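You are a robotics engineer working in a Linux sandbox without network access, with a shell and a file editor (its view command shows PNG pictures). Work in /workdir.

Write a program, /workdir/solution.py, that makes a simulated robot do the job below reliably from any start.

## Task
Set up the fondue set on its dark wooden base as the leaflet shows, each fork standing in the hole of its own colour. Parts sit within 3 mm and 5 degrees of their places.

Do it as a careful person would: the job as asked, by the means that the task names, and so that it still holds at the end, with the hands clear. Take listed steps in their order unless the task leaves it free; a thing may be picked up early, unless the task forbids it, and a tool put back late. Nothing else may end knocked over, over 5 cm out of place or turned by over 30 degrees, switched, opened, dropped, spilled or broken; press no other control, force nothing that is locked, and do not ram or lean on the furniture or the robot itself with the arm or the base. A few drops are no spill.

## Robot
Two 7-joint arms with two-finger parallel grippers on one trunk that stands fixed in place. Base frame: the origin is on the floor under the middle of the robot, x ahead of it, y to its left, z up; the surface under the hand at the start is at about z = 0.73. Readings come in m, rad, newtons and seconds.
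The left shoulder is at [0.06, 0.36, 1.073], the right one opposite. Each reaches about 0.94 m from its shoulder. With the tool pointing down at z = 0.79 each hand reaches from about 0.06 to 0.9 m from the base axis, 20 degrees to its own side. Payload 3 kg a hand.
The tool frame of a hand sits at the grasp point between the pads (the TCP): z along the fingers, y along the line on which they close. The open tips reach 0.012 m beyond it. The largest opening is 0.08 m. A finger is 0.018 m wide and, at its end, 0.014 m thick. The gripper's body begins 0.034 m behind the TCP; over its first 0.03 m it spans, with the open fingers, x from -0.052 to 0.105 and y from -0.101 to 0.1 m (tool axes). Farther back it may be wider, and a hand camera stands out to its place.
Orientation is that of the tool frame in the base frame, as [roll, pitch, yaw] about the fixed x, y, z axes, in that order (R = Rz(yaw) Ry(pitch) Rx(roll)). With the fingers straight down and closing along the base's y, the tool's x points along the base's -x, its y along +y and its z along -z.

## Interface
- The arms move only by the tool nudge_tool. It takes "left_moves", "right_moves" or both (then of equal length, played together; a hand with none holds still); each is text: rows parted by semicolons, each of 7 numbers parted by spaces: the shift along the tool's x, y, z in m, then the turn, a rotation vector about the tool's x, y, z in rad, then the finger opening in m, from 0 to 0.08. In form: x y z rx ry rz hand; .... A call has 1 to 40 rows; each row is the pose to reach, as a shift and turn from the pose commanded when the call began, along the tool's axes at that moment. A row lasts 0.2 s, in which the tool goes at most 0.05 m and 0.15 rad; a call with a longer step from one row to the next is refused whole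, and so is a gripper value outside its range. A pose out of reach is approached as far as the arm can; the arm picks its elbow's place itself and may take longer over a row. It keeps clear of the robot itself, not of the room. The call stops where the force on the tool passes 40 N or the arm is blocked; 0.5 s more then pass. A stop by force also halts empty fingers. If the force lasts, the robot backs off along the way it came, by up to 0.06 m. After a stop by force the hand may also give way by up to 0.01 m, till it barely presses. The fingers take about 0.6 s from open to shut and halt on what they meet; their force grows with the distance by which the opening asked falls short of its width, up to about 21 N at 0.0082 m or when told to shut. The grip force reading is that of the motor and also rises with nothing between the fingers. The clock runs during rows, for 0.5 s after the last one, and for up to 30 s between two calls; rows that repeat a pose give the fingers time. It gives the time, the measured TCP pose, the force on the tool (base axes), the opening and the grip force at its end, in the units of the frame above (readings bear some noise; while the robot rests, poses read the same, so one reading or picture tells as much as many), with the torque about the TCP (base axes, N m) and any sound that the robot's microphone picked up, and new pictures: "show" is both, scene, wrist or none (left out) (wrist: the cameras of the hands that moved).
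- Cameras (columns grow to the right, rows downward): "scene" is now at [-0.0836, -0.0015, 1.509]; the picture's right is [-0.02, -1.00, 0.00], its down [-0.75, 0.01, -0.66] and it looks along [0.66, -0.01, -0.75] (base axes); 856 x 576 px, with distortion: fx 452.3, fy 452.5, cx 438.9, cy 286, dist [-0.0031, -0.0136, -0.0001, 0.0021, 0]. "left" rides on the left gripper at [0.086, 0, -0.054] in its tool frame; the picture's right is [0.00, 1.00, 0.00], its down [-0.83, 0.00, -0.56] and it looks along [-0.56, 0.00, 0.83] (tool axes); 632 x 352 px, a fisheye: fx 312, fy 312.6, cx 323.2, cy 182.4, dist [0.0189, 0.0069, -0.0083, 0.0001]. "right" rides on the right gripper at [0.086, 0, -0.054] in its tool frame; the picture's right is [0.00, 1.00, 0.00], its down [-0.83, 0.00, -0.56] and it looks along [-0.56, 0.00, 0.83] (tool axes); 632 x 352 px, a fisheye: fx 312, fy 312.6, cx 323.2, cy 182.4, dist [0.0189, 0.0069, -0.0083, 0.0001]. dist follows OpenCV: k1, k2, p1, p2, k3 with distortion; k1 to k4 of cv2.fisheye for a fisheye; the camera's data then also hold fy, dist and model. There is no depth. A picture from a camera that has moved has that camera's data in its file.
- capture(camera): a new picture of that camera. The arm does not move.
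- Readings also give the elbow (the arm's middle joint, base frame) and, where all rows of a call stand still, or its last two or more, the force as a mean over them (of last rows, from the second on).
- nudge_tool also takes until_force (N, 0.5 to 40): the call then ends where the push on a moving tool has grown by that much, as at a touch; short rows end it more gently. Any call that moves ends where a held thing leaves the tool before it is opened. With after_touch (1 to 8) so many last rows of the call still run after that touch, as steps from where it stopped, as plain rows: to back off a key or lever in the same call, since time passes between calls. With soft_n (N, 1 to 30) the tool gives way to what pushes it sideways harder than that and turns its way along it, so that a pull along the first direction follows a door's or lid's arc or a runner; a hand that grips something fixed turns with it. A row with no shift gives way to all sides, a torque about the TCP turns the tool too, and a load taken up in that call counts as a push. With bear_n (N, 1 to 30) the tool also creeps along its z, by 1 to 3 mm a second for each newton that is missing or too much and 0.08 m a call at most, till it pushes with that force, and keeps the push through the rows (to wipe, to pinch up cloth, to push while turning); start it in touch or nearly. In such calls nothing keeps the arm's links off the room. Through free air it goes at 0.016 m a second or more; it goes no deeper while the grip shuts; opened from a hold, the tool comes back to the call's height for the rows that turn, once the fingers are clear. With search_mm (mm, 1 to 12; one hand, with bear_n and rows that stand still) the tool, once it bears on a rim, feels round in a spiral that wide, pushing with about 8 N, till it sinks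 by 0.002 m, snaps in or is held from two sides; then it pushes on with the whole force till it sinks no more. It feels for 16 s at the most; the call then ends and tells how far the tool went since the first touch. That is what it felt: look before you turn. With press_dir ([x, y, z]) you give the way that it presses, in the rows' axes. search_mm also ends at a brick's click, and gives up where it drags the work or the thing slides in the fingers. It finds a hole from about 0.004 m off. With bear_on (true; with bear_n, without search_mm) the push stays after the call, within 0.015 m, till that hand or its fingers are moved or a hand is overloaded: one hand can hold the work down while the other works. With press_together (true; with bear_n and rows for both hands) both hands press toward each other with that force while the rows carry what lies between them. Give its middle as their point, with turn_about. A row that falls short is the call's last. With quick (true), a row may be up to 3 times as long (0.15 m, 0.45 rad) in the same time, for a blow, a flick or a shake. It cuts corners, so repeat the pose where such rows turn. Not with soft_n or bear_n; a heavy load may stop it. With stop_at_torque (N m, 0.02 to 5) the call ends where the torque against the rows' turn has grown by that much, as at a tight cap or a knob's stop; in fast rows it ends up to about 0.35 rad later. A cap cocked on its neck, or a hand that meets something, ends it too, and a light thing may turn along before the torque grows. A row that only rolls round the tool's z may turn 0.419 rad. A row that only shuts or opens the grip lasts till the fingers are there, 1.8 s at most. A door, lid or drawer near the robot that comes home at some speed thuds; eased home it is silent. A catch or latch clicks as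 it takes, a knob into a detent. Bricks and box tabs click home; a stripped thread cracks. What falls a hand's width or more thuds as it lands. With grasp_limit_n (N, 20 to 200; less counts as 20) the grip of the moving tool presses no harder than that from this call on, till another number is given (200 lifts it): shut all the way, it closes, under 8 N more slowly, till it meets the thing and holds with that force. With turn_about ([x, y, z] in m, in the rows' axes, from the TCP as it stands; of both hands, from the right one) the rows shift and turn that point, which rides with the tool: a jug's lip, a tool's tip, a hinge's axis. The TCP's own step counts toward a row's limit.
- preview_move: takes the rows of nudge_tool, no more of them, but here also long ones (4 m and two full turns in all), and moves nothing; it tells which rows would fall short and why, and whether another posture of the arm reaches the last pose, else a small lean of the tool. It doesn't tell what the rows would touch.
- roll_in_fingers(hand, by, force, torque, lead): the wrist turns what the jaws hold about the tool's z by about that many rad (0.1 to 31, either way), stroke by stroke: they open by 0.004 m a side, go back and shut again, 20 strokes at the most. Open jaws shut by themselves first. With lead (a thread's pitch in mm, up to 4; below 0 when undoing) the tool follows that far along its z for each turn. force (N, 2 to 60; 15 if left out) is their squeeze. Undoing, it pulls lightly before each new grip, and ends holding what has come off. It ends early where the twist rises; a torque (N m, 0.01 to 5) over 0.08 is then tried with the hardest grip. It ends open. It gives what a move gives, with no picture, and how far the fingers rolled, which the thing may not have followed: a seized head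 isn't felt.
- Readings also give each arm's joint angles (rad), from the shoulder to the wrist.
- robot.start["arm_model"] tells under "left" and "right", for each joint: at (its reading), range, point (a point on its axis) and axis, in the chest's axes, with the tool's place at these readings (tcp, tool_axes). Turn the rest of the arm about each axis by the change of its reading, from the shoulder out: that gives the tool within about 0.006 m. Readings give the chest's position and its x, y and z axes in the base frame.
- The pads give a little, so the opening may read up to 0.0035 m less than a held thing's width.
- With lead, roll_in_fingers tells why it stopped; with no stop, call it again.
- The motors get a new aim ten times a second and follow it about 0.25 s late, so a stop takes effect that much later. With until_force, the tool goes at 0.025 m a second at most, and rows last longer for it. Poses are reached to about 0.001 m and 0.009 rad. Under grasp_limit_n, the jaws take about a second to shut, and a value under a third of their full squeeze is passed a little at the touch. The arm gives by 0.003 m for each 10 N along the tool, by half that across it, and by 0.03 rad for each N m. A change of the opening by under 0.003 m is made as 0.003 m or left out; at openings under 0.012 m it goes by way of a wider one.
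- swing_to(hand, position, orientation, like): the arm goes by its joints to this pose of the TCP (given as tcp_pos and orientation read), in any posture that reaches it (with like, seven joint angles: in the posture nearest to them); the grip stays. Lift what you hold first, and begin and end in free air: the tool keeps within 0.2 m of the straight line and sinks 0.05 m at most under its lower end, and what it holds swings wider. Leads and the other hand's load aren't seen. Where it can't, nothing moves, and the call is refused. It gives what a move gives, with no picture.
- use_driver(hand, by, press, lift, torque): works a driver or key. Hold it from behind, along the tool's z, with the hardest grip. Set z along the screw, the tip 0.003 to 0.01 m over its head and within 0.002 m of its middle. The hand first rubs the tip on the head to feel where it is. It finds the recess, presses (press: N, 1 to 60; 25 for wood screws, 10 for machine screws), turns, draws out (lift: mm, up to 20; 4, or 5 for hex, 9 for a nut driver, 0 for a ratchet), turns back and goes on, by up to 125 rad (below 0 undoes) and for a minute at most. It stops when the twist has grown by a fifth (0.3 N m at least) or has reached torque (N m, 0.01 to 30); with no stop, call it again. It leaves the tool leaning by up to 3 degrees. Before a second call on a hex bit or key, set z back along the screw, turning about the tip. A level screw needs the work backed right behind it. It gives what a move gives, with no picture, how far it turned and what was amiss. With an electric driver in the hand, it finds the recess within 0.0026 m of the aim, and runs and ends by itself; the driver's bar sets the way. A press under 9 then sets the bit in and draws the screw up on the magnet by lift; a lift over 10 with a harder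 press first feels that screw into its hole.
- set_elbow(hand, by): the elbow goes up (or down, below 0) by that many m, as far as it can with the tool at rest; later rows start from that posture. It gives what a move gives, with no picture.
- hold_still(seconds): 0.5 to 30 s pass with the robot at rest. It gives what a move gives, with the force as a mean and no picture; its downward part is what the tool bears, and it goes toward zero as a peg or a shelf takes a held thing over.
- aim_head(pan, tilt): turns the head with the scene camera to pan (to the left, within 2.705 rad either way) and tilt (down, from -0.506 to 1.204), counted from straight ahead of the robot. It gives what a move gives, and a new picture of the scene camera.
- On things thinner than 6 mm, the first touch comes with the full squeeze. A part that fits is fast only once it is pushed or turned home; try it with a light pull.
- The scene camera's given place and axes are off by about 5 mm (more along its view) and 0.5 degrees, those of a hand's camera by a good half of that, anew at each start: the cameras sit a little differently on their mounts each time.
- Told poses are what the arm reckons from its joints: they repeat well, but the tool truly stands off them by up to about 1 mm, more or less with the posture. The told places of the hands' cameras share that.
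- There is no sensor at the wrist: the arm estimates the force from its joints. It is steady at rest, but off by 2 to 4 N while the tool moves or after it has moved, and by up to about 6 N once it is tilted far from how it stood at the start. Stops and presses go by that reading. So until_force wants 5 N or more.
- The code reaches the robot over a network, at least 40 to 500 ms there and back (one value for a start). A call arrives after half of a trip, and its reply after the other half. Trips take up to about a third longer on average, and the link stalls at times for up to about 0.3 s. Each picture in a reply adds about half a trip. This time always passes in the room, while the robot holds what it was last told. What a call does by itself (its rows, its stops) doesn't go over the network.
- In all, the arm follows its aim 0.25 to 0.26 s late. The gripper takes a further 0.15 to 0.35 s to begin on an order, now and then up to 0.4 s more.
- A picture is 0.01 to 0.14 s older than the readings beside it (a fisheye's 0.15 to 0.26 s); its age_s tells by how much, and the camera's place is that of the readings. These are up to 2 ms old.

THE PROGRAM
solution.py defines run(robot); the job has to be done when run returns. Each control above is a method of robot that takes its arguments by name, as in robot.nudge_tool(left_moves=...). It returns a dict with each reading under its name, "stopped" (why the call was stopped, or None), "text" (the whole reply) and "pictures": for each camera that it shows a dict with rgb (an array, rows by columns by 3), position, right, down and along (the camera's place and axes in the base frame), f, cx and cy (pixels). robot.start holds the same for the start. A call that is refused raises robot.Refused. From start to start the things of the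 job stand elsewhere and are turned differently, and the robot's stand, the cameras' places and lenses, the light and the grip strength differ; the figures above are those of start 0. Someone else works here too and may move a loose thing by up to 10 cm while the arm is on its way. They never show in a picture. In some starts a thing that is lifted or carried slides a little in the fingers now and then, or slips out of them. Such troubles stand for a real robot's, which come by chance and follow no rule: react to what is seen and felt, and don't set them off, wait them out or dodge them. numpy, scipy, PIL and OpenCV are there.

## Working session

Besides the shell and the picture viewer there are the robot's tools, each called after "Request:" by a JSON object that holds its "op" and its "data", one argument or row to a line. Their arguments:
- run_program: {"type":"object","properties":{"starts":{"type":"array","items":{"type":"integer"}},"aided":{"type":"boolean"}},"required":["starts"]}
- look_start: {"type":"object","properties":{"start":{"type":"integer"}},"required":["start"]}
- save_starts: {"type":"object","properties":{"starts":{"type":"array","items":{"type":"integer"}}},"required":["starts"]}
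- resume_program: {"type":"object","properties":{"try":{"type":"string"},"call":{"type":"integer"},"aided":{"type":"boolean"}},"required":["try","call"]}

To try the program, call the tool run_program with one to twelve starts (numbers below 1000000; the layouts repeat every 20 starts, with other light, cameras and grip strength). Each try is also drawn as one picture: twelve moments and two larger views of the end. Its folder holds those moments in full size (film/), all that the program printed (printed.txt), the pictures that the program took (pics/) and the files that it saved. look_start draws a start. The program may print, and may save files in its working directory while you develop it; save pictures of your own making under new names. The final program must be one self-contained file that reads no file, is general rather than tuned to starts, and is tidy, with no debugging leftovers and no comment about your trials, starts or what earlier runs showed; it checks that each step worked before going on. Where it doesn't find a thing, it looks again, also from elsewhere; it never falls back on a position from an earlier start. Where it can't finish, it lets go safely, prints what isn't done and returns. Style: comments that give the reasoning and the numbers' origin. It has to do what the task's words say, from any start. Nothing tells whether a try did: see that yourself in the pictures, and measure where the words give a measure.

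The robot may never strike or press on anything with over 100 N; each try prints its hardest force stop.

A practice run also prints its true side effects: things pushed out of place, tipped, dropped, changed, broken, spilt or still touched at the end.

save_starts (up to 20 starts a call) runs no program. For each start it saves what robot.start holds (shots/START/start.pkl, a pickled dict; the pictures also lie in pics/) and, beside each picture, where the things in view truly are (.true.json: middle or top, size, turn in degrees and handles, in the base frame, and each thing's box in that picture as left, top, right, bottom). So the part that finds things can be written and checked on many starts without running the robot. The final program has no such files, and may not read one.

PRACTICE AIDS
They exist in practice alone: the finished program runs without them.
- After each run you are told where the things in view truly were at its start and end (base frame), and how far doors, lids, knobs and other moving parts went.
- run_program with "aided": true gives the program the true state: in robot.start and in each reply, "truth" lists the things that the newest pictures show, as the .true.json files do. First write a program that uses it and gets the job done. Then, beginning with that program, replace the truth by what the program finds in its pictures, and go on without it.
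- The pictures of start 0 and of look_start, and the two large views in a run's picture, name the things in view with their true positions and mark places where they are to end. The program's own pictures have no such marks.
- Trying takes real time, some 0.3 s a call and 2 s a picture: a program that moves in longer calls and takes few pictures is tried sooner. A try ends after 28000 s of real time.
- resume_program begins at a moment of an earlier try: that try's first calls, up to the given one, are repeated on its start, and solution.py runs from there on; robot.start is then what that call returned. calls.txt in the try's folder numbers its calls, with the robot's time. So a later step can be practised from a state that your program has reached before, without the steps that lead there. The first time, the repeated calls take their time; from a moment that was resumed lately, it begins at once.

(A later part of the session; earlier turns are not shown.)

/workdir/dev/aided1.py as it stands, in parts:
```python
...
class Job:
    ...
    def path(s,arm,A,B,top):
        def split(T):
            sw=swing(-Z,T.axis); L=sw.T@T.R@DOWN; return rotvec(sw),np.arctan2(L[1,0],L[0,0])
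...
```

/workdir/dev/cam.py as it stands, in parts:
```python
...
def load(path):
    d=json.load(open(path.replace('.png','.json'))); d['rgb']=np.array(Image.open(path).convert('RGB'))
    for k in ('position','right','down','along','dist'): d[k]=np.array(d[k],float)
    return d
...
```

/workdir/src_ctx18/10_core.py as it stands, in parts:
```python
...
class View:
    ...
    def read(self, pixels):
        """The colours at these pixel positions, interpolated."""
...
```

```bash
cd /workdir; awk '/CARRY crown/{c++} c>=1&&c<=4' runs/049_start1001/log.txt | cut -c1-230 | grep -v "fit.*base" | head -120
```

```text
CARRY crown
   plan crown right score 1.00 merit 1.17 lean 8 grip [ 0.  0. 26.] target [-0.  1. 40.]
   #28 t117 R rows 3 {} -> p [ 726.8 -199.   847.4] F [ 2.  -1.5 -0.8] w 51.9 e17/0 
   #29 t120 R rows 10 {'show': 'wrist'} -> p [ 555.7 -160.9  836.7] F [ 1.5  0.5 -0.1] w 51.9 e27/-1 
      fit[28] crown sup 0.94 view 1.00 p [ 557.1 -160.3  739.2] d [ 1.2  1.  -1.4] tilt 0.5 yaw 6.7 marks 0.98/88 | vs truth [-0.9  0.6  0.2] tilt 0.0 yaw 37.0
   plan crown right score 1.00 merit 1.17 lean 7 grip [-0. -0. 26.] target [-0.  1. 40.]
   GRASP crown right score 1.00 merit 1.17 lean 7 grip [-0. -0. 26.] target [-0.  1. 40.]
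   #30 t125 R rows 19 {'until_force': 8} -> p [ 558.  -160.7  764.9] F [ 1.7 -0.2  2. ] w 51.9 e30/-2 
   #31 t127 R rows 3 {} -> p [ 557.9 -160.6  764.9] F [ 1.7 -0.1  1.9] w 28.1 e31/-2 
   #32 t129 R rows 7 {'show': 'wrist'} -> p [ 558.  -161.1  800.9] F [ 1.4 -0.1 -1.1] w 28.1 e30/-1 
      fit[29] crown sup 0.89 view 0.72 p [ 558.  -160.7  775. ] d [0.6 0.5 0. ] tilt 1.2 yaw 6.6 held tcp [-0.2  0.1 25.7] best 0.91 [0.1 0.1 0.9] marks 0.98/41 | vs truth [-0.1  1.   0. ] tilt 0.0 yaw 37.0
INSERT crown
   #33 t133 R rows 10 {'show': 'wrist'} -> p [ 724.7 -199.7  839.5] F [ 0.8 -0.7  0.8] w 28.1 e13/0 
      fit[30] crown sup 0.79 view 0.72 p [ 724.2 -199.8  813.8] d [0. 0. 0.] tilt 0.1 yaw -29.8 kept tcp [-0.2  0.1 25.7] best 0.87 [-0.  0.  1.] marks 0.98/41 | vs truth [-0.8  0.2 -0.2] tilt 1.0 yaw 0.0
   #34 t136 R rows 9 {'until_force': 8, 'show': 'wrist'} -> p [ 726.6 -199.2  819.5] F [1.6 1.  1.2] w 28.1 e14/0 
      fit[32] crown sup 0.78 view 0.72 p [ 725.8 -199.3  793.6] d [0. 0. 0.] tilt 0.1 yaw -29.8 kept tcp [-0.2  0.1 25.7] best 0.87 [-0.1  0.   1.1] marks 0.98/41 | vs truth [-1.2  0.7 -0.4] tilt 1.0 yaw 0.0
   #35 t139 R rows 4 {'until_force': 8, 'show': 'wrist'} -> p [ 726.5 -199.4  814.7] F [2.3 0.1 1.7] w 28.1 e14/0 
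      fit[34] crown sup 0.76 view 0.72 p [ 725.9 -199.3  788.8] d [-0.  0.  0.] tilt 0.1 yaw -29.8 kept tcp [-0.2  0.1 25.7] best 0.86 [-0.1  0.   1.1] marks 0.98/41 | vs truth [-0.1  0.7 -0.2] tilt 1.0 yaw 0.0
   #36 t143 R rows 13 {'until_force': 6} -> p [ 726.3 -199.4  803.7] F [ 1.1 -1.1  2. ] w 27.2 TOUCH e14/0 
   #37 t144 R rows 1 {} -> p [ 726.2 -199.4  804.4] F [ 1.3 -0.2 -0.2] w 27.2 e14/0 
   #38 t145 R rows 3 {} -> p [ 726.2 -199.4  804.5] F [ 1.3 -0.2  0.2] w 52.2 e14/0 
   #39 t148 R rows 10 {'show': 'wrist'} -> p [ 725.9 -199.7  874.7] F [ 2.9 -0.4 -2.5] w 52.2 e13/0 
      fit[37] crown sup 0.94 view 1.00 p [ 724.1 -199.6  778.7] d [-1.  -0.   0.6] tilt 1.1 yaw -38.7 marks 0.99/87 | vs truth [-1.8  0.2  0.7] tilt 0.0 yaw -9.0
   => crown off [-0.5  1.6  0.5] tilt 0.9 yaw -128.8 misfit 1.78
CARRY crown
   plan crown right score 1.00 merit 1.27 lean 1 grip [ 0. -0. 24.] target [-0.  1. 39.]
   #40 t150 R rows 4 {'show': 'wrist'} -> p [ 726.  -200.7  873.6] F [1.9 0.2 1.5] w 52.2 e12/0 
      fit[39] crown sup 0.89 view 1.00 p [ 724.4 -199.6  778.6] d [ 0.2 -0.  -0.4] tilt 0.5 yaw -38.9 marks 0.94/82 | vs truth [-1.6  0.3  0.6] tilt 0.0 yaw -9.0
   plan crown right score 1.00 merit 1.28 lean 1 grip [ 0. -0. 24.] target [-0.  1. 39.]
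   GRASP crown right score 1.00 merit 1.28 lean 1 grip [ 0. -0. 24.] target [-0.  1. 39.]
   #41 t156 R rows 19 {'until_force': 8} -> p [ 725.2 -199.3  802.8] F [ 2.4 -0.9  2.2] w 52.2 e12/0 
   #42 t157 R rows 3 {} -> p [ 725.2 -199.6  802.7] F [ 2.4 -0.8  2. ] w 28.1 e12/0 
   #43 t159 R rows 7 {'show': 'wrist'} -> p [ 724.6 -199.7  838.3] F [ 1.9 -0.2 -0.6] w 28.1 e11/0 
      fit[40] crown sup 0.92 view 0.73 p [ 724.9 -199.4  814. ] d [ 1.9  0.1 -0. ] tilt 2.0 yaw -38.8 held tcp [-0.2 -0.2 24.2] best 0.92 [0.1 0.  0. ] marks 1.00/40 | vs truth [-0.4  0.5 -0. ] tilt 0.0 yaw -9.0
INSERT crown
   #44 t162 R rows 4 {'show': 'wrist'} -> p [ 726.3 -200.   838.9] F [ 1.4 -1.2  0.7] w 28.1 e15/0 
      fit[41] crown sup 0.88 view 0.73 p [ 725.7 -199.8  814.6] d [ 0. -0. -0.] tilt 0.2 yaw -30.0 kept tcp [-0.2 -0.2 24.2] best 0.88 [-0.1 -0.1  0.2] marks 1.00/40 | vs truth [-0.3  1.2  0.6] tilt 2.0 yaw 0.0
   #45 t166 R rows 10 {'until_force': 8, 'show': 'wrist'} -> p [ 725.7 -199.4  817.6] F [2.1 1.1 2. ] w 28.1 e16/0 
      fit[43] crown sup 0.83 view 0.73 p [ 725.3 -199.2  793.2] d [ 0. -0.  0.] tilt 0.1 yaw -29.8 kept tcp [-0.2 -0.2 24.2] best 0.86 [-0.2 -0.1  0.3] marks 1.00/40 | vs truth [-0.7  0.7  0.2] tilt 2.0 yaw 0.0
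   #46 t168 R rows 4 {'until_force': 8, 'show': 'wrist'} -> p [ 725.8 -199.3  812.3] F [ 1.3 -0.1  1.7] w 28.1 e15/0 
      fit[45] crown sup 0.84 view 0.73 p [ 725.2 -199.2  788.2] d [-0. -0. -0.] tilt 0.2 yaw -29.8 kept tcp [-0.2 -0.2 24.2] best 0.86 [-0.1 -0.   0.2] marks 1.00/40 | vs truth [-0.8  0.7  0.2] tilt 2.0 yaw 0.0
   #47 t172 R rows 12 {'until_force': 6} -> p [ 726.6 -199.7  802.6] F [ 2.8 -1.2  2.7] w 27.2 TOUCH e16/0 
   #48 t173 R rows 1 {} -> p [ 726.5 -199.9  803.2] F [ 1.4 -1.3  1.2] w 27.2 e16/0 
   #49 t175 R rows 3 {} -> p [ 726.6 -199.9  803.3] F [ 1.4 -1.3  1.7] w 52.2 e15/0 
   #50 t177 R rows 9 {'show': 'wrist'} -> p [ 726.  -200.2  873.2] F [1.3 1.  0.5] w 52.2 e14/0 
      fit[48] crown sup 0.93 view 1.00 p [ 724.9 -199.7  778.8] d [-0.4 -0.2  0.6] tilt 0.8 yaw -38.8 marks 0.96/83 | vs truth [-1.1  0.2  0.8] tilt 0.0 yaw -9.0
   => crown off [-0.6  1.1  0.6] tilt 0.7 yaw -128.9 misfit 1.79
CARRY crown
   plan crown right score 1.00 merit 1.28 lean 1 grip [-0.  0. 24.] target [-0.  1. 39.]
   #51 t180 R rows 4 {'show': 'wrist'} -> p [ 725.9 -200.5  873.4] F [ 1.9 -0.2  0.1] w 52.2 e11/0 
      fit[50] crown sup 0.91 view 1.00 p [ 724.8 -199.6  778.5] d [ 0.3 -0.  -0.4] tilt 0.7 yaw -38.9 marks 0.93/82 | vs truth [-1.3  0.2  0.5] tilt 0.0 yaw -9.0
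   plan crown right score 1.00 merit 1.28 lean 1 grip [ 0.  0. 24.] target [-0.  1. 40.]
   GRASP crown right score 1.00 merit 1.28 lean 1 grip [ 0.  0. 24.] target [-0.  1. 40.]
   #52 t185 R rows 19 {'until_force': 8} -> p [ 725.4 -199.7  803.1] F [ 1.3 -1.3  1.6] w 52.2 e11/0 
   #53 t187 R rows 3 {} -> p [ 725.4 -199.6  803.2] F [ 1.6 -1.   1.8] w 28.1 e11/0 
   #54 t189 R rows 7 {'show': 'wrist'} -> p [ 725.6 -199.8  839.5] F [1.9 0.2 0.3] w 28.1 e11/0 
      fit[51] crown sup 0.94 view 0.72 p [ 726.1 -199.5  814.6] d [1.7 0.1 0. ] tilt 1.7 yaw -38.7 held tcp [-0.3 -0.2 24.7] best 0.94 [ 0. -0.  0.] marks 1.00/40 | vs truth [-1.2  0.4  0.6] tilt 0.0 yaw -9.0
INSERT crown
   #55 t191 R rows 4 {'show': 'wrist'} -> p [ 725.5 -199.6  839.4] F [ 0.5 -0.1  1.2] w 28.1 e16/0 
      fit[52] crown sup 0.93 view 0.72 p [ 725.1 -199.5  814.5] d [ 0. -0.  0.] tilt 0.4 yaw -29.9 kept tcp [-0.3 -0.2 24.7] best 0.91 [-0.1 -0.1  0. ] marks 1.00/40 | vs truth [-0.9  0.5  0.5] tilt 2.0 yaw 0.0
   #56 t195 R rows 10 {'until_force': 8, 'show': 'wrist'} -> p [ 725.5 -199.8  817.7] F [0.7 0.  3.7] w 28.1 e15/0 
      fit[54] crown sup 0.87 view 0.72 p [ 725.1 -199.5  792.9] d [ 0. -0.  0.] tilt 0.4 yaw -30.0 kept tcp [-0.3 -0.2 24.7] best 0.89 [-0.1 -0.1  0.1] marks 1.00/40 | vs truth [-0.9  0.4  0.9] tilt 2.0 yaw -1.0
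   #57 t198 R rows 4 {'until_force': 8, 'show': 'wrist'} -> p [ 725.2 -199.8  812.9] F [0.  0.4 0.7] w 28.1 e15/0 
      fit[56] crown sup 0.86 view 0.72 p [ 724.8 -199.4  788. ] d [-0. -0.  0.] tilt 0.3 yaw -30.0 kept tcp [-0.3 -0.2 24.7] best 0.86 [-0.2 -0.1  0. ] marks 1.00/40 | vs truth [-1.2  0.5  1. ] tilt 2.0 yaw -1.0
   #58 t202 R rows 12 {'until_force': 6} -> p [ 726.7 -199.7  803.3] F [1.  1.5 2. ] w 27.2 TOUCH e14/0 
   #59 t203 R rows 1 {} -> p [ 725.7 -199.6  804.1] F [1.7 1.6 2. ] w 27.2 e16/0 
   #60 t204 R rows 3 {} -> p [ 725.7 -199.6  804.1] F [2.3 1.3 2.4] w 52.2 e16/0 
   #61 t207 R rows 10 {'show': 'wrist'} -> p [ 725.7 -200.1  873.9] F [2.5 0.  0.1] w 52.2 e14/0 
      fit[59] crown sup 0.93 view 1.00 p [ 724.5 -199.8  778.7] d [-0.7  0.   0.3] tilt 1.2 yaw -38.4 marks 0.96/83 | vs truth [-1.6 -0.   0.7] tilt 0.0 yaw -9.0
   => crown off [-0.5  1.5  0.3] tilt 1.2 yaw -128.5 misfit 1.71
CARRY crown
   plan crown right score 1.00 merit 1.28 lean 1 grip [ 0.  0. 24.] target [-0.  1. 39.]
   #62 t209 R rows 4 {'show': 'wrist'} -> p [ 724.9 -200.4  873.2] F [1.  0.3 2. ] w 52.2 e11/0 
      fit[61] crown sup 0.92 view 1.00 p [ 724.4 -199.5  778.4] d [ 0.1 -0.1 -0.2] tilt 0.8 yaw -38.5 marks 0.93/81 | vs truth [-1.8  0.4  0.4] tilt 0.0 yaw -9.0
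   plan crown right score 1.00 merit 1.28 lean 1 grip [ 0.  0. 24.] target [-0.  1. 39.]
   GRASP crown right score 1.00 merit 1.28 lean 1 grip [ 0.  0. 24.] target [-0.  1. 39.]
   #63 t214 R rows 19 {'until_force': 8} -> p [ 725.5 -200.   802.9] F [2.5 1.  1.9] w 52.2 e12/0 
   #64 t216 R rows 3 {} -> p [ 725.4 -200.   803. ] F [2.4 1.  1.9] w 28.1 e12/0 
   #65 t218 R rows 7 {'show': 'wrist'} -> p [ 725.4 -199.7  839.1] F [ 1.   1.6 -0.9] w 28.1 e11/0 
      fit[62] crown sup 0.91 view 0.73 p [ 725.4 -199.6  814.3] d [ 1.7  0.1 -0. ] tilt 1.8 yaw -38.4 held tcp [-0.   0.1 24.6] best 0.94 [ 0.1  0.  -0.2] marks 1.00/40 | vs truth [-0.9  0.3  0.3] tilt 0.0 yaw -9.0
INSERT crown
   #66 t221 R rows 4 {'show': 'wrist'} -> p [ 725.9 -199.4  838.9] F [1.3 0.  0.6] w 28.1 e14/0 
      fit[63] crown sup 0.94 view 0.72 p [ 724.9 -199.5  814.2] d [-0.1 -0.1  0. ] tilt 0.6 yaw -30.3 held tcp [-0.1  0.2 24.6] best 0.93 [0. 0. 0.] marks 1.00/40 | vs truth [-1.   0.5  0.2] tilt 2.0 yaw -1.0
   #67 t225 R rows 9 {'until_force': 8, 'show': 'wrist'} -> p [ 725.7 -199.4  818.5] F [ 1.9 -0.1  1.2] w 28.1 e15/0 
      fit[65] crown sup 0.94 view 0.72 p [ 724.7 -199.4  793.8] d [-0. -0. -0.] tilt 0.6 yaw -30.3 kept tcp [-0.1  0.2 24.6] best 0.93 [ 0. -0. -0.] marks 1.00/40 | vs truth [-1.2  0.5 -0.2] tilt 2.0 yaw -1.0
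   #68 t227 R rows 4 {'until_force': 8, 'show': 'wrist'} -> p [ 726.5 -199.5  813.3] F [ 0.4 -0.3  3.4] w 28.1 e15/0 
      fit[67] crown sup 0.91 view 0.72 p [ 725.6 -199.5  788.6] d [-0. -0. -0.] tilt 0.6 yaw -30.3 kept tcp [-0.1  0.2 24.6] best 0.88 [-0. -0. -0.] marks 1.00/40 | vs truth [-0.3  0.5  0.6] tilt 2.0 yaw -1.0
   #69 t231 R rows 13 {'until_force': 6} -> p [ 727.4 -199.2  803.3] F [ 1.7 -0.3  1.2] w 27.1 TOUCH e16/0 
   #70 t232 R rows 1 {} -> p [ 726.7 -198.8  804.1] F [ 2.3 -1.2  0.8] w 27.1 e16/-1 
   #71 t234 R rows 3 {} -> p [ 726.7 -198.8  804.1] F [ 2.3 -1.2  1.3] w 52.1 e16/-1 
   #72 t237 R rows 10 {'show': 'wrist'} -> p [ 726.8 -199.2  873.7] F [ 1.5 -1.1 -0.1] w 52.1 e14/0 
      fit[70] crown sup 0.92 view 1.00 p [ 725.8 -199.2  778.2] d [0.5 0.5 0.1] tilt 0.7 yaw -37.8 marks 0.97/83 | vs truth [-1.3  0.7  0.2] tilt 0.0 yaw -8.0
   => crown off [0.1 0.3 0.1] tilt 0.8 yaw -127.9 misfit 1.59
```

```bash
cd /workdir; for r in $(ls -d runs/04[1-7]_start* runs/03[68]_start*); do [ -f $r/log.txt ] && awk -v r=$r '/^CARRY/{on=($2=="crown")} on&&/held tcp|kept tcp/{for(i=1;i<=NF;i++) if($i=="yaw") y=$(i+1); hy=y} on&&/ w [0-9]/{for(i=1;i<=NF;i++) if($i=="w") {pw=w; w=$(i+1)}} on&&/TOUCH/{t=pw"->"w} on&&/GRASP/{l=$9} on&&/=> crown/{print substr(r,6), "lean",l, t, "held true yaw",hy, $0}' $r/log.txt; done | cut -c1-150 | head -90
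```

```text
036_start400 lean 8 28.1->27.9 held true yaw 90.0    => crown off [ 0.9 -0.6  0.3] tilt 0.8 yaw -88.3 misfit 0.38
036_start401 lean 6 27.2->27.2 held true yaw 1.0    => crown off [0.1 0.3 0.6] tilt 0.9 yaw -119.0 misfit 0.26
036_start402 lean 10 28.2->27.4 held true yaw 0.0    => crown off [-1.1  0.3 -0.6] tilt 0.9 yaw -22.3 misfit 1.54
036_start402 lean 0 28.2->27.4 held true yaw 0.0    => crown off [ 0.3 -0.1  0.4] tilt 0.4 yaw -38.8 misfit 1.77
036_start402 lean 1 27.4->27.4 held true yaw 0.0    => crown off [0.6 0.1 0.3] tilt 0.6 yaw -29.9 misfit 0.24
036_start403 lean 7 27.2->27.2 held true yaw -120.0    => crown off [0.6 1.1 0.8] tilt 0.8 yaw -119.7 misfit 0.51
036_start405 lean 6 28.9->28.6 held true yaw 0.0    => crown off [-0.2  0.1  0.4] tilt 0.2 yaw -89.9 misfit 0.14
036_start406 lean 7 28.9->28.9 held true yaw 90.0    => crown off [ 0.1 -0.   0.2] tilt 0.5 yaw -89.9 misfit 0.11
036_start407 lean 6 28.8->28.8 held true yaw 180.0    => crown off [0.  0.9 0.4] tilt 0.6 yaw -120.7 misfit 0.32
036_start409 lean 8 28.8->28.8 held true yaw 90.0    => crown off [-0.  -0.   0.5] tilt 0.2 yaw -89.6 misfit 0.16
036_start411 lean 7 27.1->27.1 held true yaw 90.0    => crown off [-0.4  1.2  0.9] tilt 1.0 yaw -90.4 misfit 0.52
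036_start412 lean 1 27.1->27.1 held true yaw -150.0    => crown off [0.9 0.3 0.4] tilt 0.1 yaw -90.1 misfit 0.36
036_start415 lean 1 27.1->27.1 held true yaw -180.0    => crown off [-0.6  1.3  0.5] tilt 0.9 yaw -119.6 misfit 0.5
036_start419 lean 7 29.1->29.1 held true yaw 150.0    => crown off [ 0.2 -1.   0.7] tilt 0.4 yaw -90.0 misfit 0.42
038_start408 lean 15 28.7->28.7 held true yaw -59.0    => crown off [ 1.3 -0.3 -0.9] tilt 1.1 yaw 0.3 misfit 0.53
038_start410 lean 7 29.0->29.0 held true yaw 120.0    => crown off [-0.4  0.1  0.1] tilt 0.2 yaw -59.8 misfit 0.13
038_start413 lean 30 28.9->28.9 held true yaw -120.0    => crown off [-0.2 -1.  -0.2] tilt 0.3 yaw 29.9 misfit 0.35
038_start414 lean 27 27.7->27.3 held true yaw 180.0    => crown off [0.5 1.2 0.1] tilt 1.5 yaw -4.2 misfit 0.9
038_start414 lean 1 27.1->27.1 held true yaw -180.0    => crown off [0.3 1.  0.3] tilt 1.1 yaw 0.3 misfit 0.37
038_start416 lean 8 28.1->27.7 held true yaw 30.0    => crown off [-1.3  1.3  0.4] tilt 1.4 yaw 172.2 misfit 1.58
038_start416 lean 9 29.3->29.3 held true yaw 30.0    => crown off [-1.8  0.1  0.3] tilt 1.3 yaw -179.6 misfit 0.61
038_start417 lean 19 27.9->27.3 held true yaw -90.0    => crown off [ 0.2 -0.4 -0.1] tilt 0.8 yaw -114.4 misfit 1.13
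038_start417 lean 1 27.3->27.3 held true yaw -90.0    => crown off [ 0.1 -0.8 -0.1] tilt 1.0 yaw -119.8 misfit 0.25
038_start418 lean 8 28.2->28.2 held true yaw 60.0    => crown off [-0.8  0.8  0.7] tilt 1.2 yaw 179.8 misfit 0.44
038_start432 lean 3 27.5->27.2 held true yaw -150.0    => crown off [ 0.  -1.4  0. ] tilt 0.3 yaw -90.9 misfit 0.46
038_start435 lean 0 27.3->27.3 held true yaw 180.0    => crown off [-0.1 -0.2  0.1] tilt 0.8 yaw -120.3 misfit 0.17
038_start439 lean 7 28.8->28.8 held true yaw 150.0    => crown off [-0.2  1.   1.2] tilt 0.4 yaw -90.6 misfit 0.52
041_start500 lean 8 28.2->27.2 held true yaw 90.0    => crown off [-0.5  2.   0.7] tilt 0.3 yaw -81.4 misfit 1.72
041_start500 lean 1 27.5->27.5 held true yaw 90.0    => crown off [0.7 0.9 0.5] tilt 0.8 yaw -90.4 misfit 0.41
041_start501 lean 6 27.3->27.3 held true yaw 0.0    => crown off [-0.2 -0.5  0.1] tilt 0.6 yaw -119.2 misfit 0.21
041_start502 lean 6 29.0->29.0 held true yaw -59.0    => crown off [-0.3  0.2  0.8] tilt 1.0 yaw -89.1 misfit 0.28
041_start503 lean 6 29.4->29.4 held true yaw -30.0    => crown off [-0.   0.5  0.8] tilt 0.1 yaw -29.9 misfit 0.31
041_start505 lean 15 27.9->27.9 held true yaw 0.0    => crown off [0.4 1.2 0.8] tilt 0.9 yaw -88.6 misfit 0.5
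041_start506 lean 7 28.9->28.9 held true yaw 90.0    => crown off [ 0.3 -0.6  0.1] tilt 0.2 yaw -89.2 misfit 0.23
041_start507 lean 7 28.9->28.9 held true yaw -180.0    => crown off [ 0.1 -0.4  0.4] tilt 0.4 yaw -120.1 misfit 0.19
041_start509 lean 8 27.3->27.3 held true yaw 90.0    => crown off [1.  0.  0.8] tilt 0.8 yaw -90.4 misfit 0.43
041_start511 lean 7 28.0->27.8 held true yaw 90.0    => crown off [ 0.7 -1.   0.5] tilt 0.5 yaw -88.3 misfit 0.42
041_start512 lean 2 27.2->27.2 held true yaw -150.0    => crown off [0.2 0.5 0.4] tilt 0.6 yaw -90.2 misfit 0.2
041_start515 lean 7 28.9->28.9 held true yaw -150.0    => crown off [-0.4 -0.5  0.3] tilt 0.3 yaw -90.8 misfit 0.24
041_start516 lean 8 29.0->29.0 held true yaw 30.0    => crown off [0.1 0.5 0.2] tilt 1.2 yaw -179.6 misfit 0.26
043_start508 lean 22 27.2->27.2 held true yaw -151.0    => crown off [-0.8  0.6  0.7] tilt 0.7 yaw -61.1 misfit 0.4
043_start510 lean 5 29.2->29.2 held true yaw 120.0    => crown off [0.3 0.6 0.3] tilt 1.0 yaw -60.1 misfit 0.24
043_start511 lean 7 28.0->27.8 held true yaw 90.0    => crown off [0.9 0.1 0.3] tilt 0.4 yaw -88.7 misfit 0.32
043_start513 lean 20 28.8->28.8 held true yaw 60.0    => crown off [ 0.5  0.2 -0.5] tilt 0.2 yaw -149.8 misfit 0.24
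043_start514 lean 20 28.1->27.3 held true yaw 30.0    => crown off [ 1.6 -0.7 -0.4] tilt 1.5 yaw -158.2 misfit 1.66
043_start514 lean 1 29.0->29.0 held true yaw 30.0    => crown off [ 0.7 -1.1  0.1] tilt 0.9 yaw -149.1 misfit 0.46
043_start517 lean 19 26.8->26.8 held true yaw -90.0    => crown off [0.1 0.4 0.2] tilt 1.2 yaw -120.5 misfit 0.27
043_start518 lean 21 27.2->27.2 held true yaw 180.0    => crown off [-0.1 -1.   0.2] tilt 1.7 yaw -60.4 misfit 0.34
043_start519 lean 6 29.1->29.1 held true yaw 150.0    => crown off [0.1 0.6 1.5] tilt 1.2 yaw -90.4 misfit 0.55
043_start600 lean 7 29.0->29.0 held true yaw 90.0    => crown off [0.2 1.4 0.5] tilt 0.7 yaw -89.1 misfit 0.48
043_start601 lean 7 27.3->27.3 held true yaw 0.0    => crown off [0.5 1.3 0.9] tilt 0.1 yaw -119.7 misfit 0.57
043_start602 lean 17 27.9->27.3 held true yaw -120.0    => crown off [ 0.2  1.4 -0.4] tilt 0.7 yaw -144.1 misfit 1.2
043_start602 lean 0 29.2->29.2 held true yaw -120.0    => crown off [-0.4  1.   0.5] tilt 0.5 yaw -150.2 misfit 0.38
044_start603 lean 8 27.2->27.2 held true yaw -120.0    => crown off [0.3 1.3 1.5] tilt 1.2 yaw -119.3 misfit 0.67
044_start603 lean 8 27.2->27.2 held true yaw -120.0    => crown off [0.6 1.  0.3] tilt 1.2 yaw -119.8 misfit 0.39
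044_start605 lean 7 28.9->28.9 held true yaw 0.0    => crown off [0.1 1.2 1.1] tilt 0.7 yaw -89.1 misfit 0.54
044_start606 lean 7 27.4->27.4 held true yaw 90.0    => crown off [-0.1  1.1  1.3] tilt 1.5 yaw -90.5 misfit 0.56
044_start607 lean 6 28.9->28.9 held true yaw 180.0    => crown off [0.4 1.3 1.1] tilt 0.4 yaw -121.0 misfit 0.57
044_start608 lean 8 29.1->29.1 held true yaw -60.0    => crown off [ 0.6  0.7 -0.4] tilt 0.6 yaw -0.3 misfit 0.35
044_start609 lean 7 28.9->28.9 held true yaw 90.0    => crown off [-0.4 -0.3  0.9] tilt 0.6 yaw -89.7 misfit 0.35
044_start610 lean 1 27.2->27.2 held true yaw 120.0    => crown off [-0.3  0.5  0.4] tilt 1.0 yaw -59.7 misfit 0.26
044_start611 lean 6 28.8->28.8 held true yaw 90.0    => crown off [ 0.  -1.1  0.6] tilt 0.3 yaw -88.9 misfit 0.42
044_start612 lean 3 28.3->27.4 held true yaw -120.0    => crown off [-0.1 -0.3  0.3] tilt 0.9 yaw -68.6 misfit 1.73
044_start612 lean 1 28.3->27.4 held true yaw -120.0    => crown off [ 0.4 -0.1  0.5] tilt 1.2 yaw -68.6 misfit 1.73
044_start612 lean 1 28.3->27.4 held true yaw -120.0    => crown off [0.6 0.1 0.6] tilt 0.3 yaw -68.6 misfit 1.73
044_start612 lean 1 27.4->27.4 held true yaw -120.0    => crown off [ 0.  -0.1  1.4] tilt 0.8 yaw -59.7 misfit 0.47
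044_start613 lean 19 27.4->27.2 held true yaw 60.0    => crown off [-0.1 -0.4 -0.1] tilt 0.8 yaw -150.3 misfit 0.17
044_start614 lean 7 29.0->29.0 held true yaw 90.0    => crown off [0.2 0.4 0.6] tilt 0.5 yaw -89.8 misfit 0.25
044_start615 lean 1 27.1->27.1 held true yaw -90.0    => crown off [-0.2  0.9  0.3] tilt 0.8 yaw -30.0 misfit 0.33
047_start620 lean 7 27.2->27.2 held true yaw 90.0    => crown off [-0.2  1.1  0.6] tilt 0.4 yaw -90.4 misfit 0.43
047_start621 lean 8 27.3->27.1 held true yaw 0.0    => crown off [0.1 1.  1.6] tilt 1.3 yaw -119.2 misfit 0.61
047_start622 lean 11 28.7->28.7 held true yaw -120.0    => crown off [ 0.7  0.8 -0.3] tilt 1.1 yaw -149.9 misfit 0.37
047_start624 lean 22 28.0->28.0 held true yaw 150.0    => crown off [-0.6  0.4  0.1] tilt 1.0 yaw -150.1 misfit 0.25
047_start626 lean 8 29.1->29.1 held true yaw 60.0    => crown off [ 0.5 -0.8  0.6] tilt 0.4 yaw -120.3 misfit 0.37
047_start628 lean 22 29.0->29.0 held true yaw -150.0    => crown off [-0.2 -0.9  0.8] tilt 0.6 yaw -89.9 misfit 0.39
047_start630 lean 7 28.7->28.7 held true yaw 120.0    => crown off [-0.5 -0.8 -0.1] tilt 0.7 yaw -60.0 misfit 0.32
047_start633 lean 20 28.8->28.8 held true yaw 60.0    => crown off [ 0.8  0.4 -0.6] tilt 0.4 yaw -150.3 misfit 0.35
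```

```bash
cd /workdir; cat dev/lib.py | head -40; grep -n "class Grips" -A95 src/50_moves.py
```

```text
import pickle,sys,glob,json,time
from PIL import Image,ImageDraw
for f in sorted(glob.glob('/workdir/src/*.py')): exec(compile(open(f).read(),f,'exec'))
CUP,CROWN,LEG,RING,POT,COLLAR,FORK=Cup(),Crown(),Leg(),Ring(),Pot(),Collar(),Fork()
np.set_printoptions(suppress=True,linewidth=200)
def mm(v,n=1): return np.round(np.asarray(v)*1e3,n)
def matched(v,outline,pose,reach=2):
    e,n,_=edges_in_sight(v,outline,pose); P=v.project(pose(e.points)); f,w=match_edges(v,P,n,e.contrast,reach); return e,P,n,f,w
def overlay(v,items,size=600,pad=12,box=None):
    M=[matched(v,o,p) for o,p in items]; U=np.concatenate([m[1] for m in M]) if M else []
    if box is None:
        lo,hi=(U.min(0)-pad,U.max(0)+pad) if len(U) else (np.zeros(2),np.array(v.rgb.shape[1::-1])); c=(lo+hi)/2; h=(hi-lo).max()/2; box=[int(c[0]-h),int(c[1]-h),int(c[0]-h)+int(2*h),int(c[1]-h)+int(2*h)]
    k=size/(box[2]-box[0]); im=Image.fromarray(v.rgb.astype(np.uint8)).crop(box).resize((size,int(k*(box[3]-box[1]))),Image.BICUBIC); D=ImageDraw.Draw(im)
    r=1.3 if k>1.5 else .6
    for e,P,n,f,w in M:
        for u,o in zip(P,(w>0.3)&(np.abs(np.sum((f-P)*n,1))<1)): x,y=(u+.5-box[:2])*k; D.ellipse((x-r,y-r,x+r,y+r),fill=(0,255,0) if o else (255,0,255))
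    return im.rotate(180) if v.fisheye else im
def sheet(ims,cols,out='/tmp/a.png',tags=None):
    w=max(i.width for i in ims);h=max(i.height for i in ims); W=Image.new('RGB',(w*cols,h*-(-len(ims)//cols)))
    for k,i in enumerate(ims):
        if tags: ImageDraw.Draw(i).text((3,3),str(tags[k]),fill=(255,255,0))
        W.paste(i,((k%cols)*w,(k//cols)*h))
    W.save(out)
class FakeRobot:
    def __init__(s,start): s.start=start; s.Refused=KeyError
def start_of(n): return pickle.load(open(f'/workdir/shots/{n}/start.pkl','rb'))
def truth_of(n):
    T=[]
    for c in ['scene','left','right']:
        for t in json.load(open(f'/workdir/shots/{n}/pics/000_{c}.true.json'))['things']:
            if not any(u['name']==t['name'] and u['centre']==t['centre'] for u in T): T.append(t)
    return T
NAMES={'burner cup':CUP,'burner crown':CROWN,'stand leg':LEG,'pot ring':RING,'cheese pot':POT,'splash collar':COLLAR,'fondue fork':FORK}
def piece_fit(obs,kind,fixed=()):
    """obs: (view,pose). Joint fit of a radial and axial offset per outline piece, poses free."""
    rows=[];n=len(kind.edges(Z)); J=[];r=[];W=[];cnt=np.zeros(n)
    for oi,(v,pose) in enumerate(obs):
        eye=pose.inv()(v.pose.p)
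        for pi,pc in enumerate(kind.edges(eye)):
            pc=pc.only(~kind.hides(pc.points,eye)); e,P,nn,f,w=matched(v,lambda _:pc,pose,3)
19:class Grips:
20-    """All grips on a part at one pose, by style and by turn about its axis: whether they are
21-    possible for an arm (score over 0), and how good they are (merit). With `at_hand`, only those
22-    count that are right under the hand as it stands. A side grip may be set at a `skew` to the
23-    rod, which the pads then swing round as they shut."""
24-
25-    def __init__(self, arm, heights, part, pose, askew=False, side_grips=None, at_hand=False, skew=0.0):
26-        self.arm, self.part, self.pose, self.sideways = arm, part, pose, bool(side_grips)
27-        # The top of a rod that is in no socket may be 4 mm further from where it is seen.
28-        self.opening = part.opening + 0.008 * (askew and part.fallen and not self.sideways)
29-        if self.sideways:
30-            self.opening = (2 * part.barrel[0] + PAD_WIDTH * abs(np.sin(skew))) / np.cos(skew) + 0.008
31-        turns, grips = [Pose(R=rot(turn * Z)) for turn in TURNS], side_grips or part.grips()
32-        skewed = [Pose(grip.p * Z, rot(skew * X)) @ grip.shifted(-grip.p * Z) for grip in grips]
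33-        self.local = [[turn @ grip for turn in turns] for grip in skewed]
34-        p, R = (np.array(a) for a in zip(*map(stack, self.local)))
35-        self.allowed = part.can_grip(p, R, askew) | self.sideways
36-        p, R = self.tools = pose(p), pose.R @ R
37-        posture = Posture(arm, p + STAND_OFF * Z, R)
38-        lean = np.arccos(np.clip(-R[..., 2, 2], -1, 1))
39-        turn = self.turn_from(arm.pose)
40-        # The hand comes straight down till its tips are 4 mm beyond the top, then along the axis.
41-        self.along = 0 if self.sideways else part.height - part.grip_height + 0.016
42-        aside = (p + self.along * pose.axis - arm.pose.p)[..., :2]
43-        way = np.minimum(np.linalg.norm(aside, axis=-1), 0.1)
44-        self.score = np.minimum(posture.ease, (MOST_LEAN - lean) / 0.15)
45-        if at_hand:
46-            self.score[(way > 0.02) | (turn > 0.2)] = -1
47-        # What is low keeps a rod from swinging only till it is lifted, but that is a last resort.
48-        jams = False
49-        if skew:
50-            spine = np.linspace(0, part.height, 40)[:, None] * Z
51-            gap = heights.gap(np.array([carried(grip.inv()(spine), *tools)
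52-                                        for grip, *tools in zip(grips, p, R)]))
53-            self.score[gap < -SIDE_LIFT] = -1
54-            jams = gap < -0.002
55-        # A side grip feels for the surface under it, so it needs less room there.
56-        ok = self.score > 0
57-        self.score[ok] = np.minimum(self.score[ok], arm.score(
58-            heights, p[ok] + 0.002 * self.sideways * Z, R[ok], self.opening, np.mean(part.widths)))
59-        # Best are an upright part and hand, little moving, and fingers clear of clutter.
60-        tips = carried(fingers(self.opening).points(0.007), p, R)
61-        amid_clutter = np.mean(tips[..., 2] < heights.clutter.within(0.005)[heights.cells(tips)], -1)
62-        self.merit = (0.15 * self.score - 0.35 * pose.tilt - 0.25 * lean - 0.03 * np.abs(posture.roll)
63-                      - 0.02 * turn - 0.3 * way - np.sqrt(amid_clutter) - 0.4 * abs(skew) - jams)
64-        for failed in part.failed_grips:
65-            alike = (np.linalg.norm(p - failed.p, axis=-1) < 0.02) & (self.turn_from(failed) < 0.4)
66-            self.merit -= 0.4 * alike
67-
68-    def turn_from(self, pose):
69-        return np.arccos(np.clip((np.sum(self.tools[1] * pose.R, (-1, -2)) - 1) / 2, -1, 1))
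70-
71-    def level(self):
72-        """Leaves the grips whose fingers, on their way down, pass on either side of a rod."""
73-        self.score[np.abs(self.tools[1][..., 2, 1]) > 0.27 * np.sin(self.pose.tilt)] = -1
74-        return self
75-
76-    def avoid(self, points):
77-        """Marks down the grips that bring the hand near these points of the other hand. The two
78-        fingers' tips do come to 11 mm of each other."""
79-        tree, ok = KDTree(points), self.score > 0
80-        for skin, ample in ((fingers(self.opening).points(0.007), 0.01), (HAND_SKIN, 0.025)):
81-            gaps = tree.query(carried(skin, *self.tools)[ok], distance_upper_bound=ample)[0].min(-1)
82-            self.score[ok] = np.minimum(self.score[ok], 2 * gaps / ample - 1)
83-        return self
84-
85-
86-class Transfer:
87-    """The best way for one arm to take a part from one pose to another with a single grip."""
88-
89-    def __init__(self, source, target):
90-        part = self.part = source.part
91-        self.arm, self.opening, self.sideways = source.arm, source.opening, source.sideways
92-        self.to_hand_over = False
93-        turn = TURNS[None, :] - TURNS[:, None]
94-        fits = np.abs(wrap(turn, part.period)) < 1e-3 if part.period and not self.sideways else True
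95-        score = np.minimum(source.score[:, :, None], target.score[:, None, :])
96-        score = np.where(source.allowed[:, :, None] & fits, score, -1)
97-        merit = np.where(score > 0, score + source.merit[:, :, None] + target.merit[:, None, :], -9)
98-        best = style, i, j = np.unravel_index(np.argmax(merit), merit.shape)
99-        self.score, self.merit = score[best], merit[best]
100-        self.tool = source.pose @ source.local[style][i]
101-        self.source = self.tool @ target.local[style][i].inv()
102-        self.target = spun(target.pose, turn[i, j])
103-        clear = self.tool.shifted(source.along * self.source.axis)
104-        self.way_in = [clear.shifted((STAND_OFF - source.along) * Z), clear, self.tool]
105-
106-
107-def best_transfer(pairs):
108-    return max(itertools.starmap(Transfer, pairs), key=lambda transfer: transfer.merit)
109-
110-
111-def plan_transfer(sources, arms, heights, target, stages):
112-    """A transfer by one of these sets of grips straight to the target or, where no grip suits
113-    both ends well, to that one of the `stages` from which the best second one leads there."""
114-    def grips(pose):
```

```bash
cd /workdir; grep -n "^TURNS" src/*.py; grep -n "def calls_of" -A12 dev/lib.py; cat > dev/t_crown.py <<'E'
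exec(open('/workdir/dev/lib.py').read())
import os,re
out=[]
for r in sorted(glob.glob('/workdir/runs/0[2-4]*_start*')):
    if not os.path.exists(r+'/log.txt'): continue
    L=open(r+'/log.txt').read().split('\n')
    ns=[]
    for i,l in enumerate(L):
        if 'GRASP crown' in l:
            c=[x for x in L[i+1:i+8] if re.match(r'\s+#\d+',x)]
            lift=[x for x in c if "'show'" in x]
            if lift: ns.append(int(re.match(r'\s+#(\d+)',lift[0]).group(1)))
    if not ns: continue
    C=[]
    try:
        for f in sorted(glob.glob(r+'/calls_*.pkl')):
            with open(f,'rb') as F:
                while True:
                    try: C.append(pickle.load(F))
                    except EOFError: break
            if len(C)>max(ns)+15: break
    except Exception as e: continue
    for n in ns:
        if n>=len(C): continue
        k=C[n][1]; side='left' if 'left_moves' in k else 'right'; rr=C[n][2]
        T=[t for t in rr.get('truth') or [] if t['name']=='burner crown']
        if not T: continue
        R=Rotation.from_euler('xyz',rr[side+'_orientation']).as_matrix(); ya=np.degrees(np.arctan2(R[1,1],R[0,1]))
        Tp=[t for c in C[:n-2][::-1] for t in c[2].get('truth') or [] if t['name']=='burner crown']
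        out.append((r[-13:],round((T[0]['yaw']-ya)%360,1),round((Tp[0]['yaw']-ya)%360,1),round(rr[side+'_gripper_width']*1e3,1),round(np.degrees(np.arccos(-R[2,2])))))
pickle.dump(out,open('/tmp/crown.pkl','wb')); print(len(out))
E
timeout 500 python dev/t_crown.py; python - <<'E'
import pickle,numpy as np
o=pickle.load(open('/tmp/crown.pkl','rb'))
for per in (15,18,20,22.5,30,36,45,60,90):
    a=np.array([x[1] for x in o]); w=np.array([x[3] for x in o]); A=np.c_[np.ones(len(a)),np.cos(a/per*2*np.pi),np.sin(a/per*2*np.pi)]
    c=np.linalg.lstsq(A,w,rcond=None)[0]; print(per,c.round(2),(w-A@c).std().round(2))
E
```

```text
src/50_moves.py:7:TURNS = np.radians(np.arange(0, 360, 7.5))
59:def calls_of(run):
60-    out=[]
61-    for n in sorted(glob.glob(f'/workdir/runs/{run}/calls_*.pkl')):
62-        f=open(n,'rb')
63-        while True:
64-            try: out.append(pickle.load(f))
65-            except EOFError: break
66-    for c in out:
67-        for p in c[2]['pictures'].values(): p['rgb']=cv2.imdecode(np.frombuffer(p['rgb'],np.uint8),-1)
68-    return out
69-def fits_of(run):
70-    out=[];f=open(glob.glob(f'/workdir/runs/{run}/fits.pkl')[0],'rb')
71-    while True:
158
15 [28.16  0.6   2.36] 5.06
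18 [28.09 -0.27 -0.14] 5.15
20 [28.16  0.26  0.57] 5.14
22.5 [28.45 -1.68 -0.05] 5.01
30 [28.02 -0.46  0.  ] 5.15
36 [28.21  0.25 -1.57] 5.04
45 [2.851e+01 2.230e+00 1.000e-02] 4.87
60 [27.97  0.06  1.21] 5.08
90 [28.08 -0.62  0.47] 5.13
```

```bash
cd /workdir; python - <<'E'
import pickle,numpy as np
o=[x for x in pickle.load(open('/tmp/crown.pkl','rb')) if 25<x[3]<31]
for per in (15,18,20,22.5,24,25.714,30,36,40,45,60,90):
    a=np.array([x[1] for x in o]); w=np.array([x[3] for x in o]); A=np.c_[np.ones(len(a)),np.cos(a/per*2*np.pi),np.sin(a/per*2*np.pi)]
    c=np.linalg.lstsq(A,w,rcond=None)[0]; print(per,c.round(2),(w-A@c).std().round(2))
import collections
print(sorted([(round(x[1]%30,1),round(x[2]%30,1),x[3],x[4]) for x in o],key=lambda t:t[1]))
E
```

```text
15 [28.2   0.24  0.16] 0.74
18 [28.17 -0.11 -0.15] 0.76
20 [28.14  0.2  -0.1 ] 0.76
22.5 [28.25 -0.49  0.07] 0.68
24 [28.12 -0.23  0.1 ] 0.76
25.714 [28.14 -0.08  0.03] 0.77
30 [28.14 -0.11 -0.03] 0.77
36 [ 2.818e+01  2.000e-02 -2.200e-01] 0.76
40 [28.09  0.29 -0.13] 0.74
45 [28.35  0.99 -0.04] 0.22
60 [28.1  -0.22  0.33] 0.72
90 [28.13 -0.24 -0.09] 0.76
[(np.float64(21.0), np.float64(0.0), 27.2, 1), (np.float64(20.0), np.float64(0.0), 27.2, 1), (np.float64(0.0), np.float64(0.0), 28.1, 8), (np.float64(0.0), np.float64(0.0), 28.2, 8), (np.float64(9.1), np.float64(0.1), 27.4, 7), (np.float64(0.2), np.float64(0.2), 29.0, 1), (np.float64(0.3), np.float64(0.3), 29.3, 9), (np.float64(21.4), np.float64(0.4), 27.2, 7), (np.float64(0.4), np.float64(0.4), 29.0, 6), (np.float64(20.5), np.float64(0.5), 27.2, 1), (np.float64(20.6), np.float64(0.6), 27.3, 1), (np.float64(20.6), np.float64(0.6), 27.2, 1), (np.float64(22.7), np.float64(0.7), 27.3, 7), (np.float64(21.7), np.float64(0.7), 27.2, 7), (np.float64(20.7), np.float64(0.7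), 27.2, 8), (np.float64(20.8), np.float64(0.8), 27.3, 7), (np.float64(1.4), np.float64(1.4), 28.3, 3), (np.float64(0.7), np.float64(1.7), 29.1, 7), (np.float64(1.1), np.float64(2.1), 29.0, 22), (np.float64(7.4), np.float64(6.4), 29.0, 8), (np.float64(6.7), np.float64(6.7), 28.9, 1), (np.float64(6.8), np.float64(6.8), 27.4, 1), (np.float64(6.9), np.float64(6.9), 28.9, 1), (np.float64(6.9), np.float64(6.9), 27.4, 0), (np.float64(7.9), np.float64(6.9), 28.8, 20), (np.float64(7.0), np.float64(7.0), 27.3, 1), (np.float64(7.0), np.float64(7.0), 27.3, 23), (np.float64(7.0), np.float64(7.0), 27.1, 1), (np.float64(7.3), np.float64(7.3), 28.8, 12), (np.float64(7.3), np.float64(7.3), 27.4, 1), (np.float64(7.3), np.float64(7.3), 28.8, 20), (np.float64(7.3), np.float64(7.3), 28.7, 11), (np.float64(7.3), np.float64(7.3), 28.8, 22), (np.float64(7.4), np.float64(7.4), 27.4, 6), (np.float64(7.4), np.float64(7.4), 27.4, 1), (np.float64(7.4), np.float64(7.4), 27.1, 1), (np.float64(6.5), np.float64(7.5), 28.9, 6), (np.float64(7.6), np.float64(7.6), 29.0, 20), (np.float64(6.6), np.float64(7.6), 28.8, 7), (np.float64(7.8), np.float64(7.8), 27.1, 1), (np.float64(7.9), np.float64(7.9), 29.0, 1), (np.float64(8.0), np.float64(8.0), 29.0, 8), (np.float64(7.0), np.float64(8.0), 29.1, 7), (np.float64(8.0), np.float64(8.0), 27.3, 1), (np.float64(8.0), np.float64(8.0), 27.5, 0), (np.float64(7.0), np.float64(8.0), 29.1, 7), (np.float64(8.1), np.float64(8.1), 27.1, 7), (np.float64(14.2), np.float64(14.2), 28.1, 1), (np.float64(14.4), np.float64(14.4), 28.6, 0), (np.float64(24.4), np.float64(14.4), 27.4, 2), (np.float64(24.5), np.float64(14.5), 27.2, 1), (np.float64(14.6), np.float64(14.6), 29.0, 7), (np.float64(14.6), np.float64(14.6), 28.1, 1), (np.float64(23.7), np.float64(14.7), 27.2, 20), (np.float64(23.7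), np.float64(14.7), 27.3, 2), (np.float64(14.7), np.float64(14.7), 28.1, 1), (np.float64(14.8), np.float64(14.8), 28.2, 10), (np.float64(14.9), np.float64(14.9), 29.1, 7), (np.float64(14.9), np.float64(14.9), 29.1, 6), (np.float64(14.9), np.float64(14.9), 27.9, 17), (np.float64(14.9), np.float64(14.9), 28.1, 1), (np.float64(14.9), np.float64(14.9), 28.1, 1), (np.float64(15.0), np.float64(15.0), 29.1, 6), (np.float64(15.0), np.float64(15.0), 29.5, 8), (np.float64(15.0), np.float64(15.0), 28.2, 1), (np.float64(15.0), np.float64(15.0), 28.2, 1), (np.float64(7.0), np.float64(15.0), 27.0, 12), (np.float64(15.0), np.float64(15.0), 29.2, 5), (np.float64(15.0), np.float64(15.0), 29.2, 1), (np.float64(15.1), np.float64(15.1), 28.1, 1), (np.float64(15.2), np.float64(15.2), 29.4, 10), (np.float64(15.2), np.float64(15.2), 28.1, 16), (np.float64(15.2), np.float64(15.2), 29.0, 9), (np.float64(15.2), np.float64(15.2), 29.4, 6), (np.float64(15.2), np.float64(15.2), 29.2, 10), (np.float64(15.2), np.float64(15.2), 29.1, 8), (np.float64(15.2), np.float64(15.2), 28.1, 7), (np.float64(15.2), np.float64(15.2), 28.1, 1), (np.float64(15.3), np.float64(15.3), 28.4, 14), (np.float64(15.3), np.float64(15.3), 28.0, 6), (np.float64(15.3), np.float64(15.3), 29.0, 7), (np.float64(6.4), np.float64(15.4), 27.3, 7), (np.float64(5.4), np.float64(15.4), 27.3, 8), (np.float64(16.5), np.float64(15.5), 29.2, 10), (np.float64(14.5), np.float64(15.5), 28.1, 21), (np.float64(13.6), np.float64(15.6), 27.7, 22), (np.float64(14.6), np.float64(15.6), 27.7, 28), (np.float64(5.6), np.float64(15.6), 27.3, 6), (np.float64(16.7), np.float64(15.7), 29.1, 10), (np.float64(14.7), np.float64(15.7), 28.1, 8), (np.float64(15.7), np.float64(15.7), 27.9, 19), (np.float64(23.7), np.float64(15.7), 27.5, 3), (np.float64(16.0), np.float64(16.0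), 28.2, 7), (np.float64(6.1), np.float64(16.1), 27.0, 21), (np.float64(26.2), np.float64(16.2), 27.2, 22), (np.float64(21.8), np.float64(21.8), 28.9, 7), (np.float64(21.9), np.float64(21.9), 27.4, 19), (np.float64(22.1), np.float64(22.1), 28.9, 7), (np.float64(22.1), np.float64(22.1), 28.8, 14), (np.float64(22.2), np.float64(22.2), 28.8, 6), (np.float64(22.2), np.float64(22.2), 28.9, 8), (np.float64(22.2), np.float64(22.2), 28.9, 7), (np.float64(22.2), np.float64(22.2), 28.8, 7), (np.float64(22.2), np.float64(22.2), 27.2, 19), (np.float64(22.2), np.float64(22.2), 28.9, 7), (np.float64(22.3), np.float64(22.3), 28.8, 7), (np.float64(22.3), np.float64(22.3), 29.0, 7), (np.float64(22.4), np.float64(22.4), 29.0, 8), (np.float64(22.4), np.float64(22.4), 28.8, 6), (np.float64(22.4), np.float64(22.4), 28.7, 7), (np.float64(22.5), np.float64(22.5), 29.0, 7), (np.float64(22.5), np.float64(22.5), 28.9, 7), (np.float64(22.6), np.float64(22.6), 28.7, 8), (np.float64(22.6), np.float64(22.6), 28.9, 6), (np.float64(22.6), np.float64(22.6), 29.0, 7), (np.float64(22.7), np.float64(22.7), 28.9, 8), (np.float64(22.7), np.float64(22.7), 28.9, 7), (np.float64(22.7), np.float64(22.7), 28.9, 7), (np.float64(22.9), np.float64(22.9), 28.8, 8), (np.float64(22.9), np.float64(22.9), 28.8, 6), (np.float64(22.0), np.float64(23.0), 27.0, 19), (np.float64(23.0), np.float64(23.0), 26.8, 19), (np.float64(22.1), np.float64(23.1), 27.2, 7), (np.float64(22.1), np.float64(23.1), 28.9, 7), (np.float64(23.3), np.float64(23.3), 28.9, 30), (np.float64(23.3), np.float64(23.3), 27.2, 22), (np.float64(23.7), np.float64(23.7), 27.3, 1), (np.float64(23.7), np.float64(23.7), 27.3, 2), (np.float64(23.8), np.float64(23.8), 27.1, 1), (np.float64(24.0), np.float64(24.0), 27.2, 2), (np.float64(23.5), np.float64(24.5), 28.8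, 8), (np.float64(24.3), np.float64(25.3), 28.7, 15), (np.float64(21.0), np.float64(29.0), 27.4, 2), (np.float64(29.3), np.float64(29.3), 28.3, 1), (np.float64(20.4), np.float64(29.4), 27.2, 1), (np.float64(9.4), np.float64(29.4), 27.0, 8), (np.float64(9.4), np.float64(29.4), 27.1, 7), (np.float64(21.5), np.float64(29.5), 27.2, 1), (np.float64(9.7), np.float64(29.7), 27.2, 15), (np.float64(29.7), np.float64(29.7), 28.2, 13), (np.float64(29.7), np.float64(29.7), 28.2, 8), (np.float64(29.7), np.float64(29.7), 27.9, 15), (np.float64(29.7), np.float64(29.7), 28.0, 7), (np.float64(20.8), np.float64(29.8), 27.2, 1), (np.float64(29.8), np.float64(29.8), 28.0, 7), (np.float64(29.8), np.float64(29.8), 28.2, 7), (np.float64(29.9), np.float64(29.9), 27.9, 8), (np.float64(29.9), np.float64(29.9), 29.1, 13), (np.float64(8.9), np.float64(29.9), 27.4, 7), (np.float64(28.9), np.float64(29.9), 27.9, 6), (np.float64(9.9), np.float64(29.9), 27.3, 7), (np.float64(29.9), np.float64(29.9), 28.3, 1)]
```

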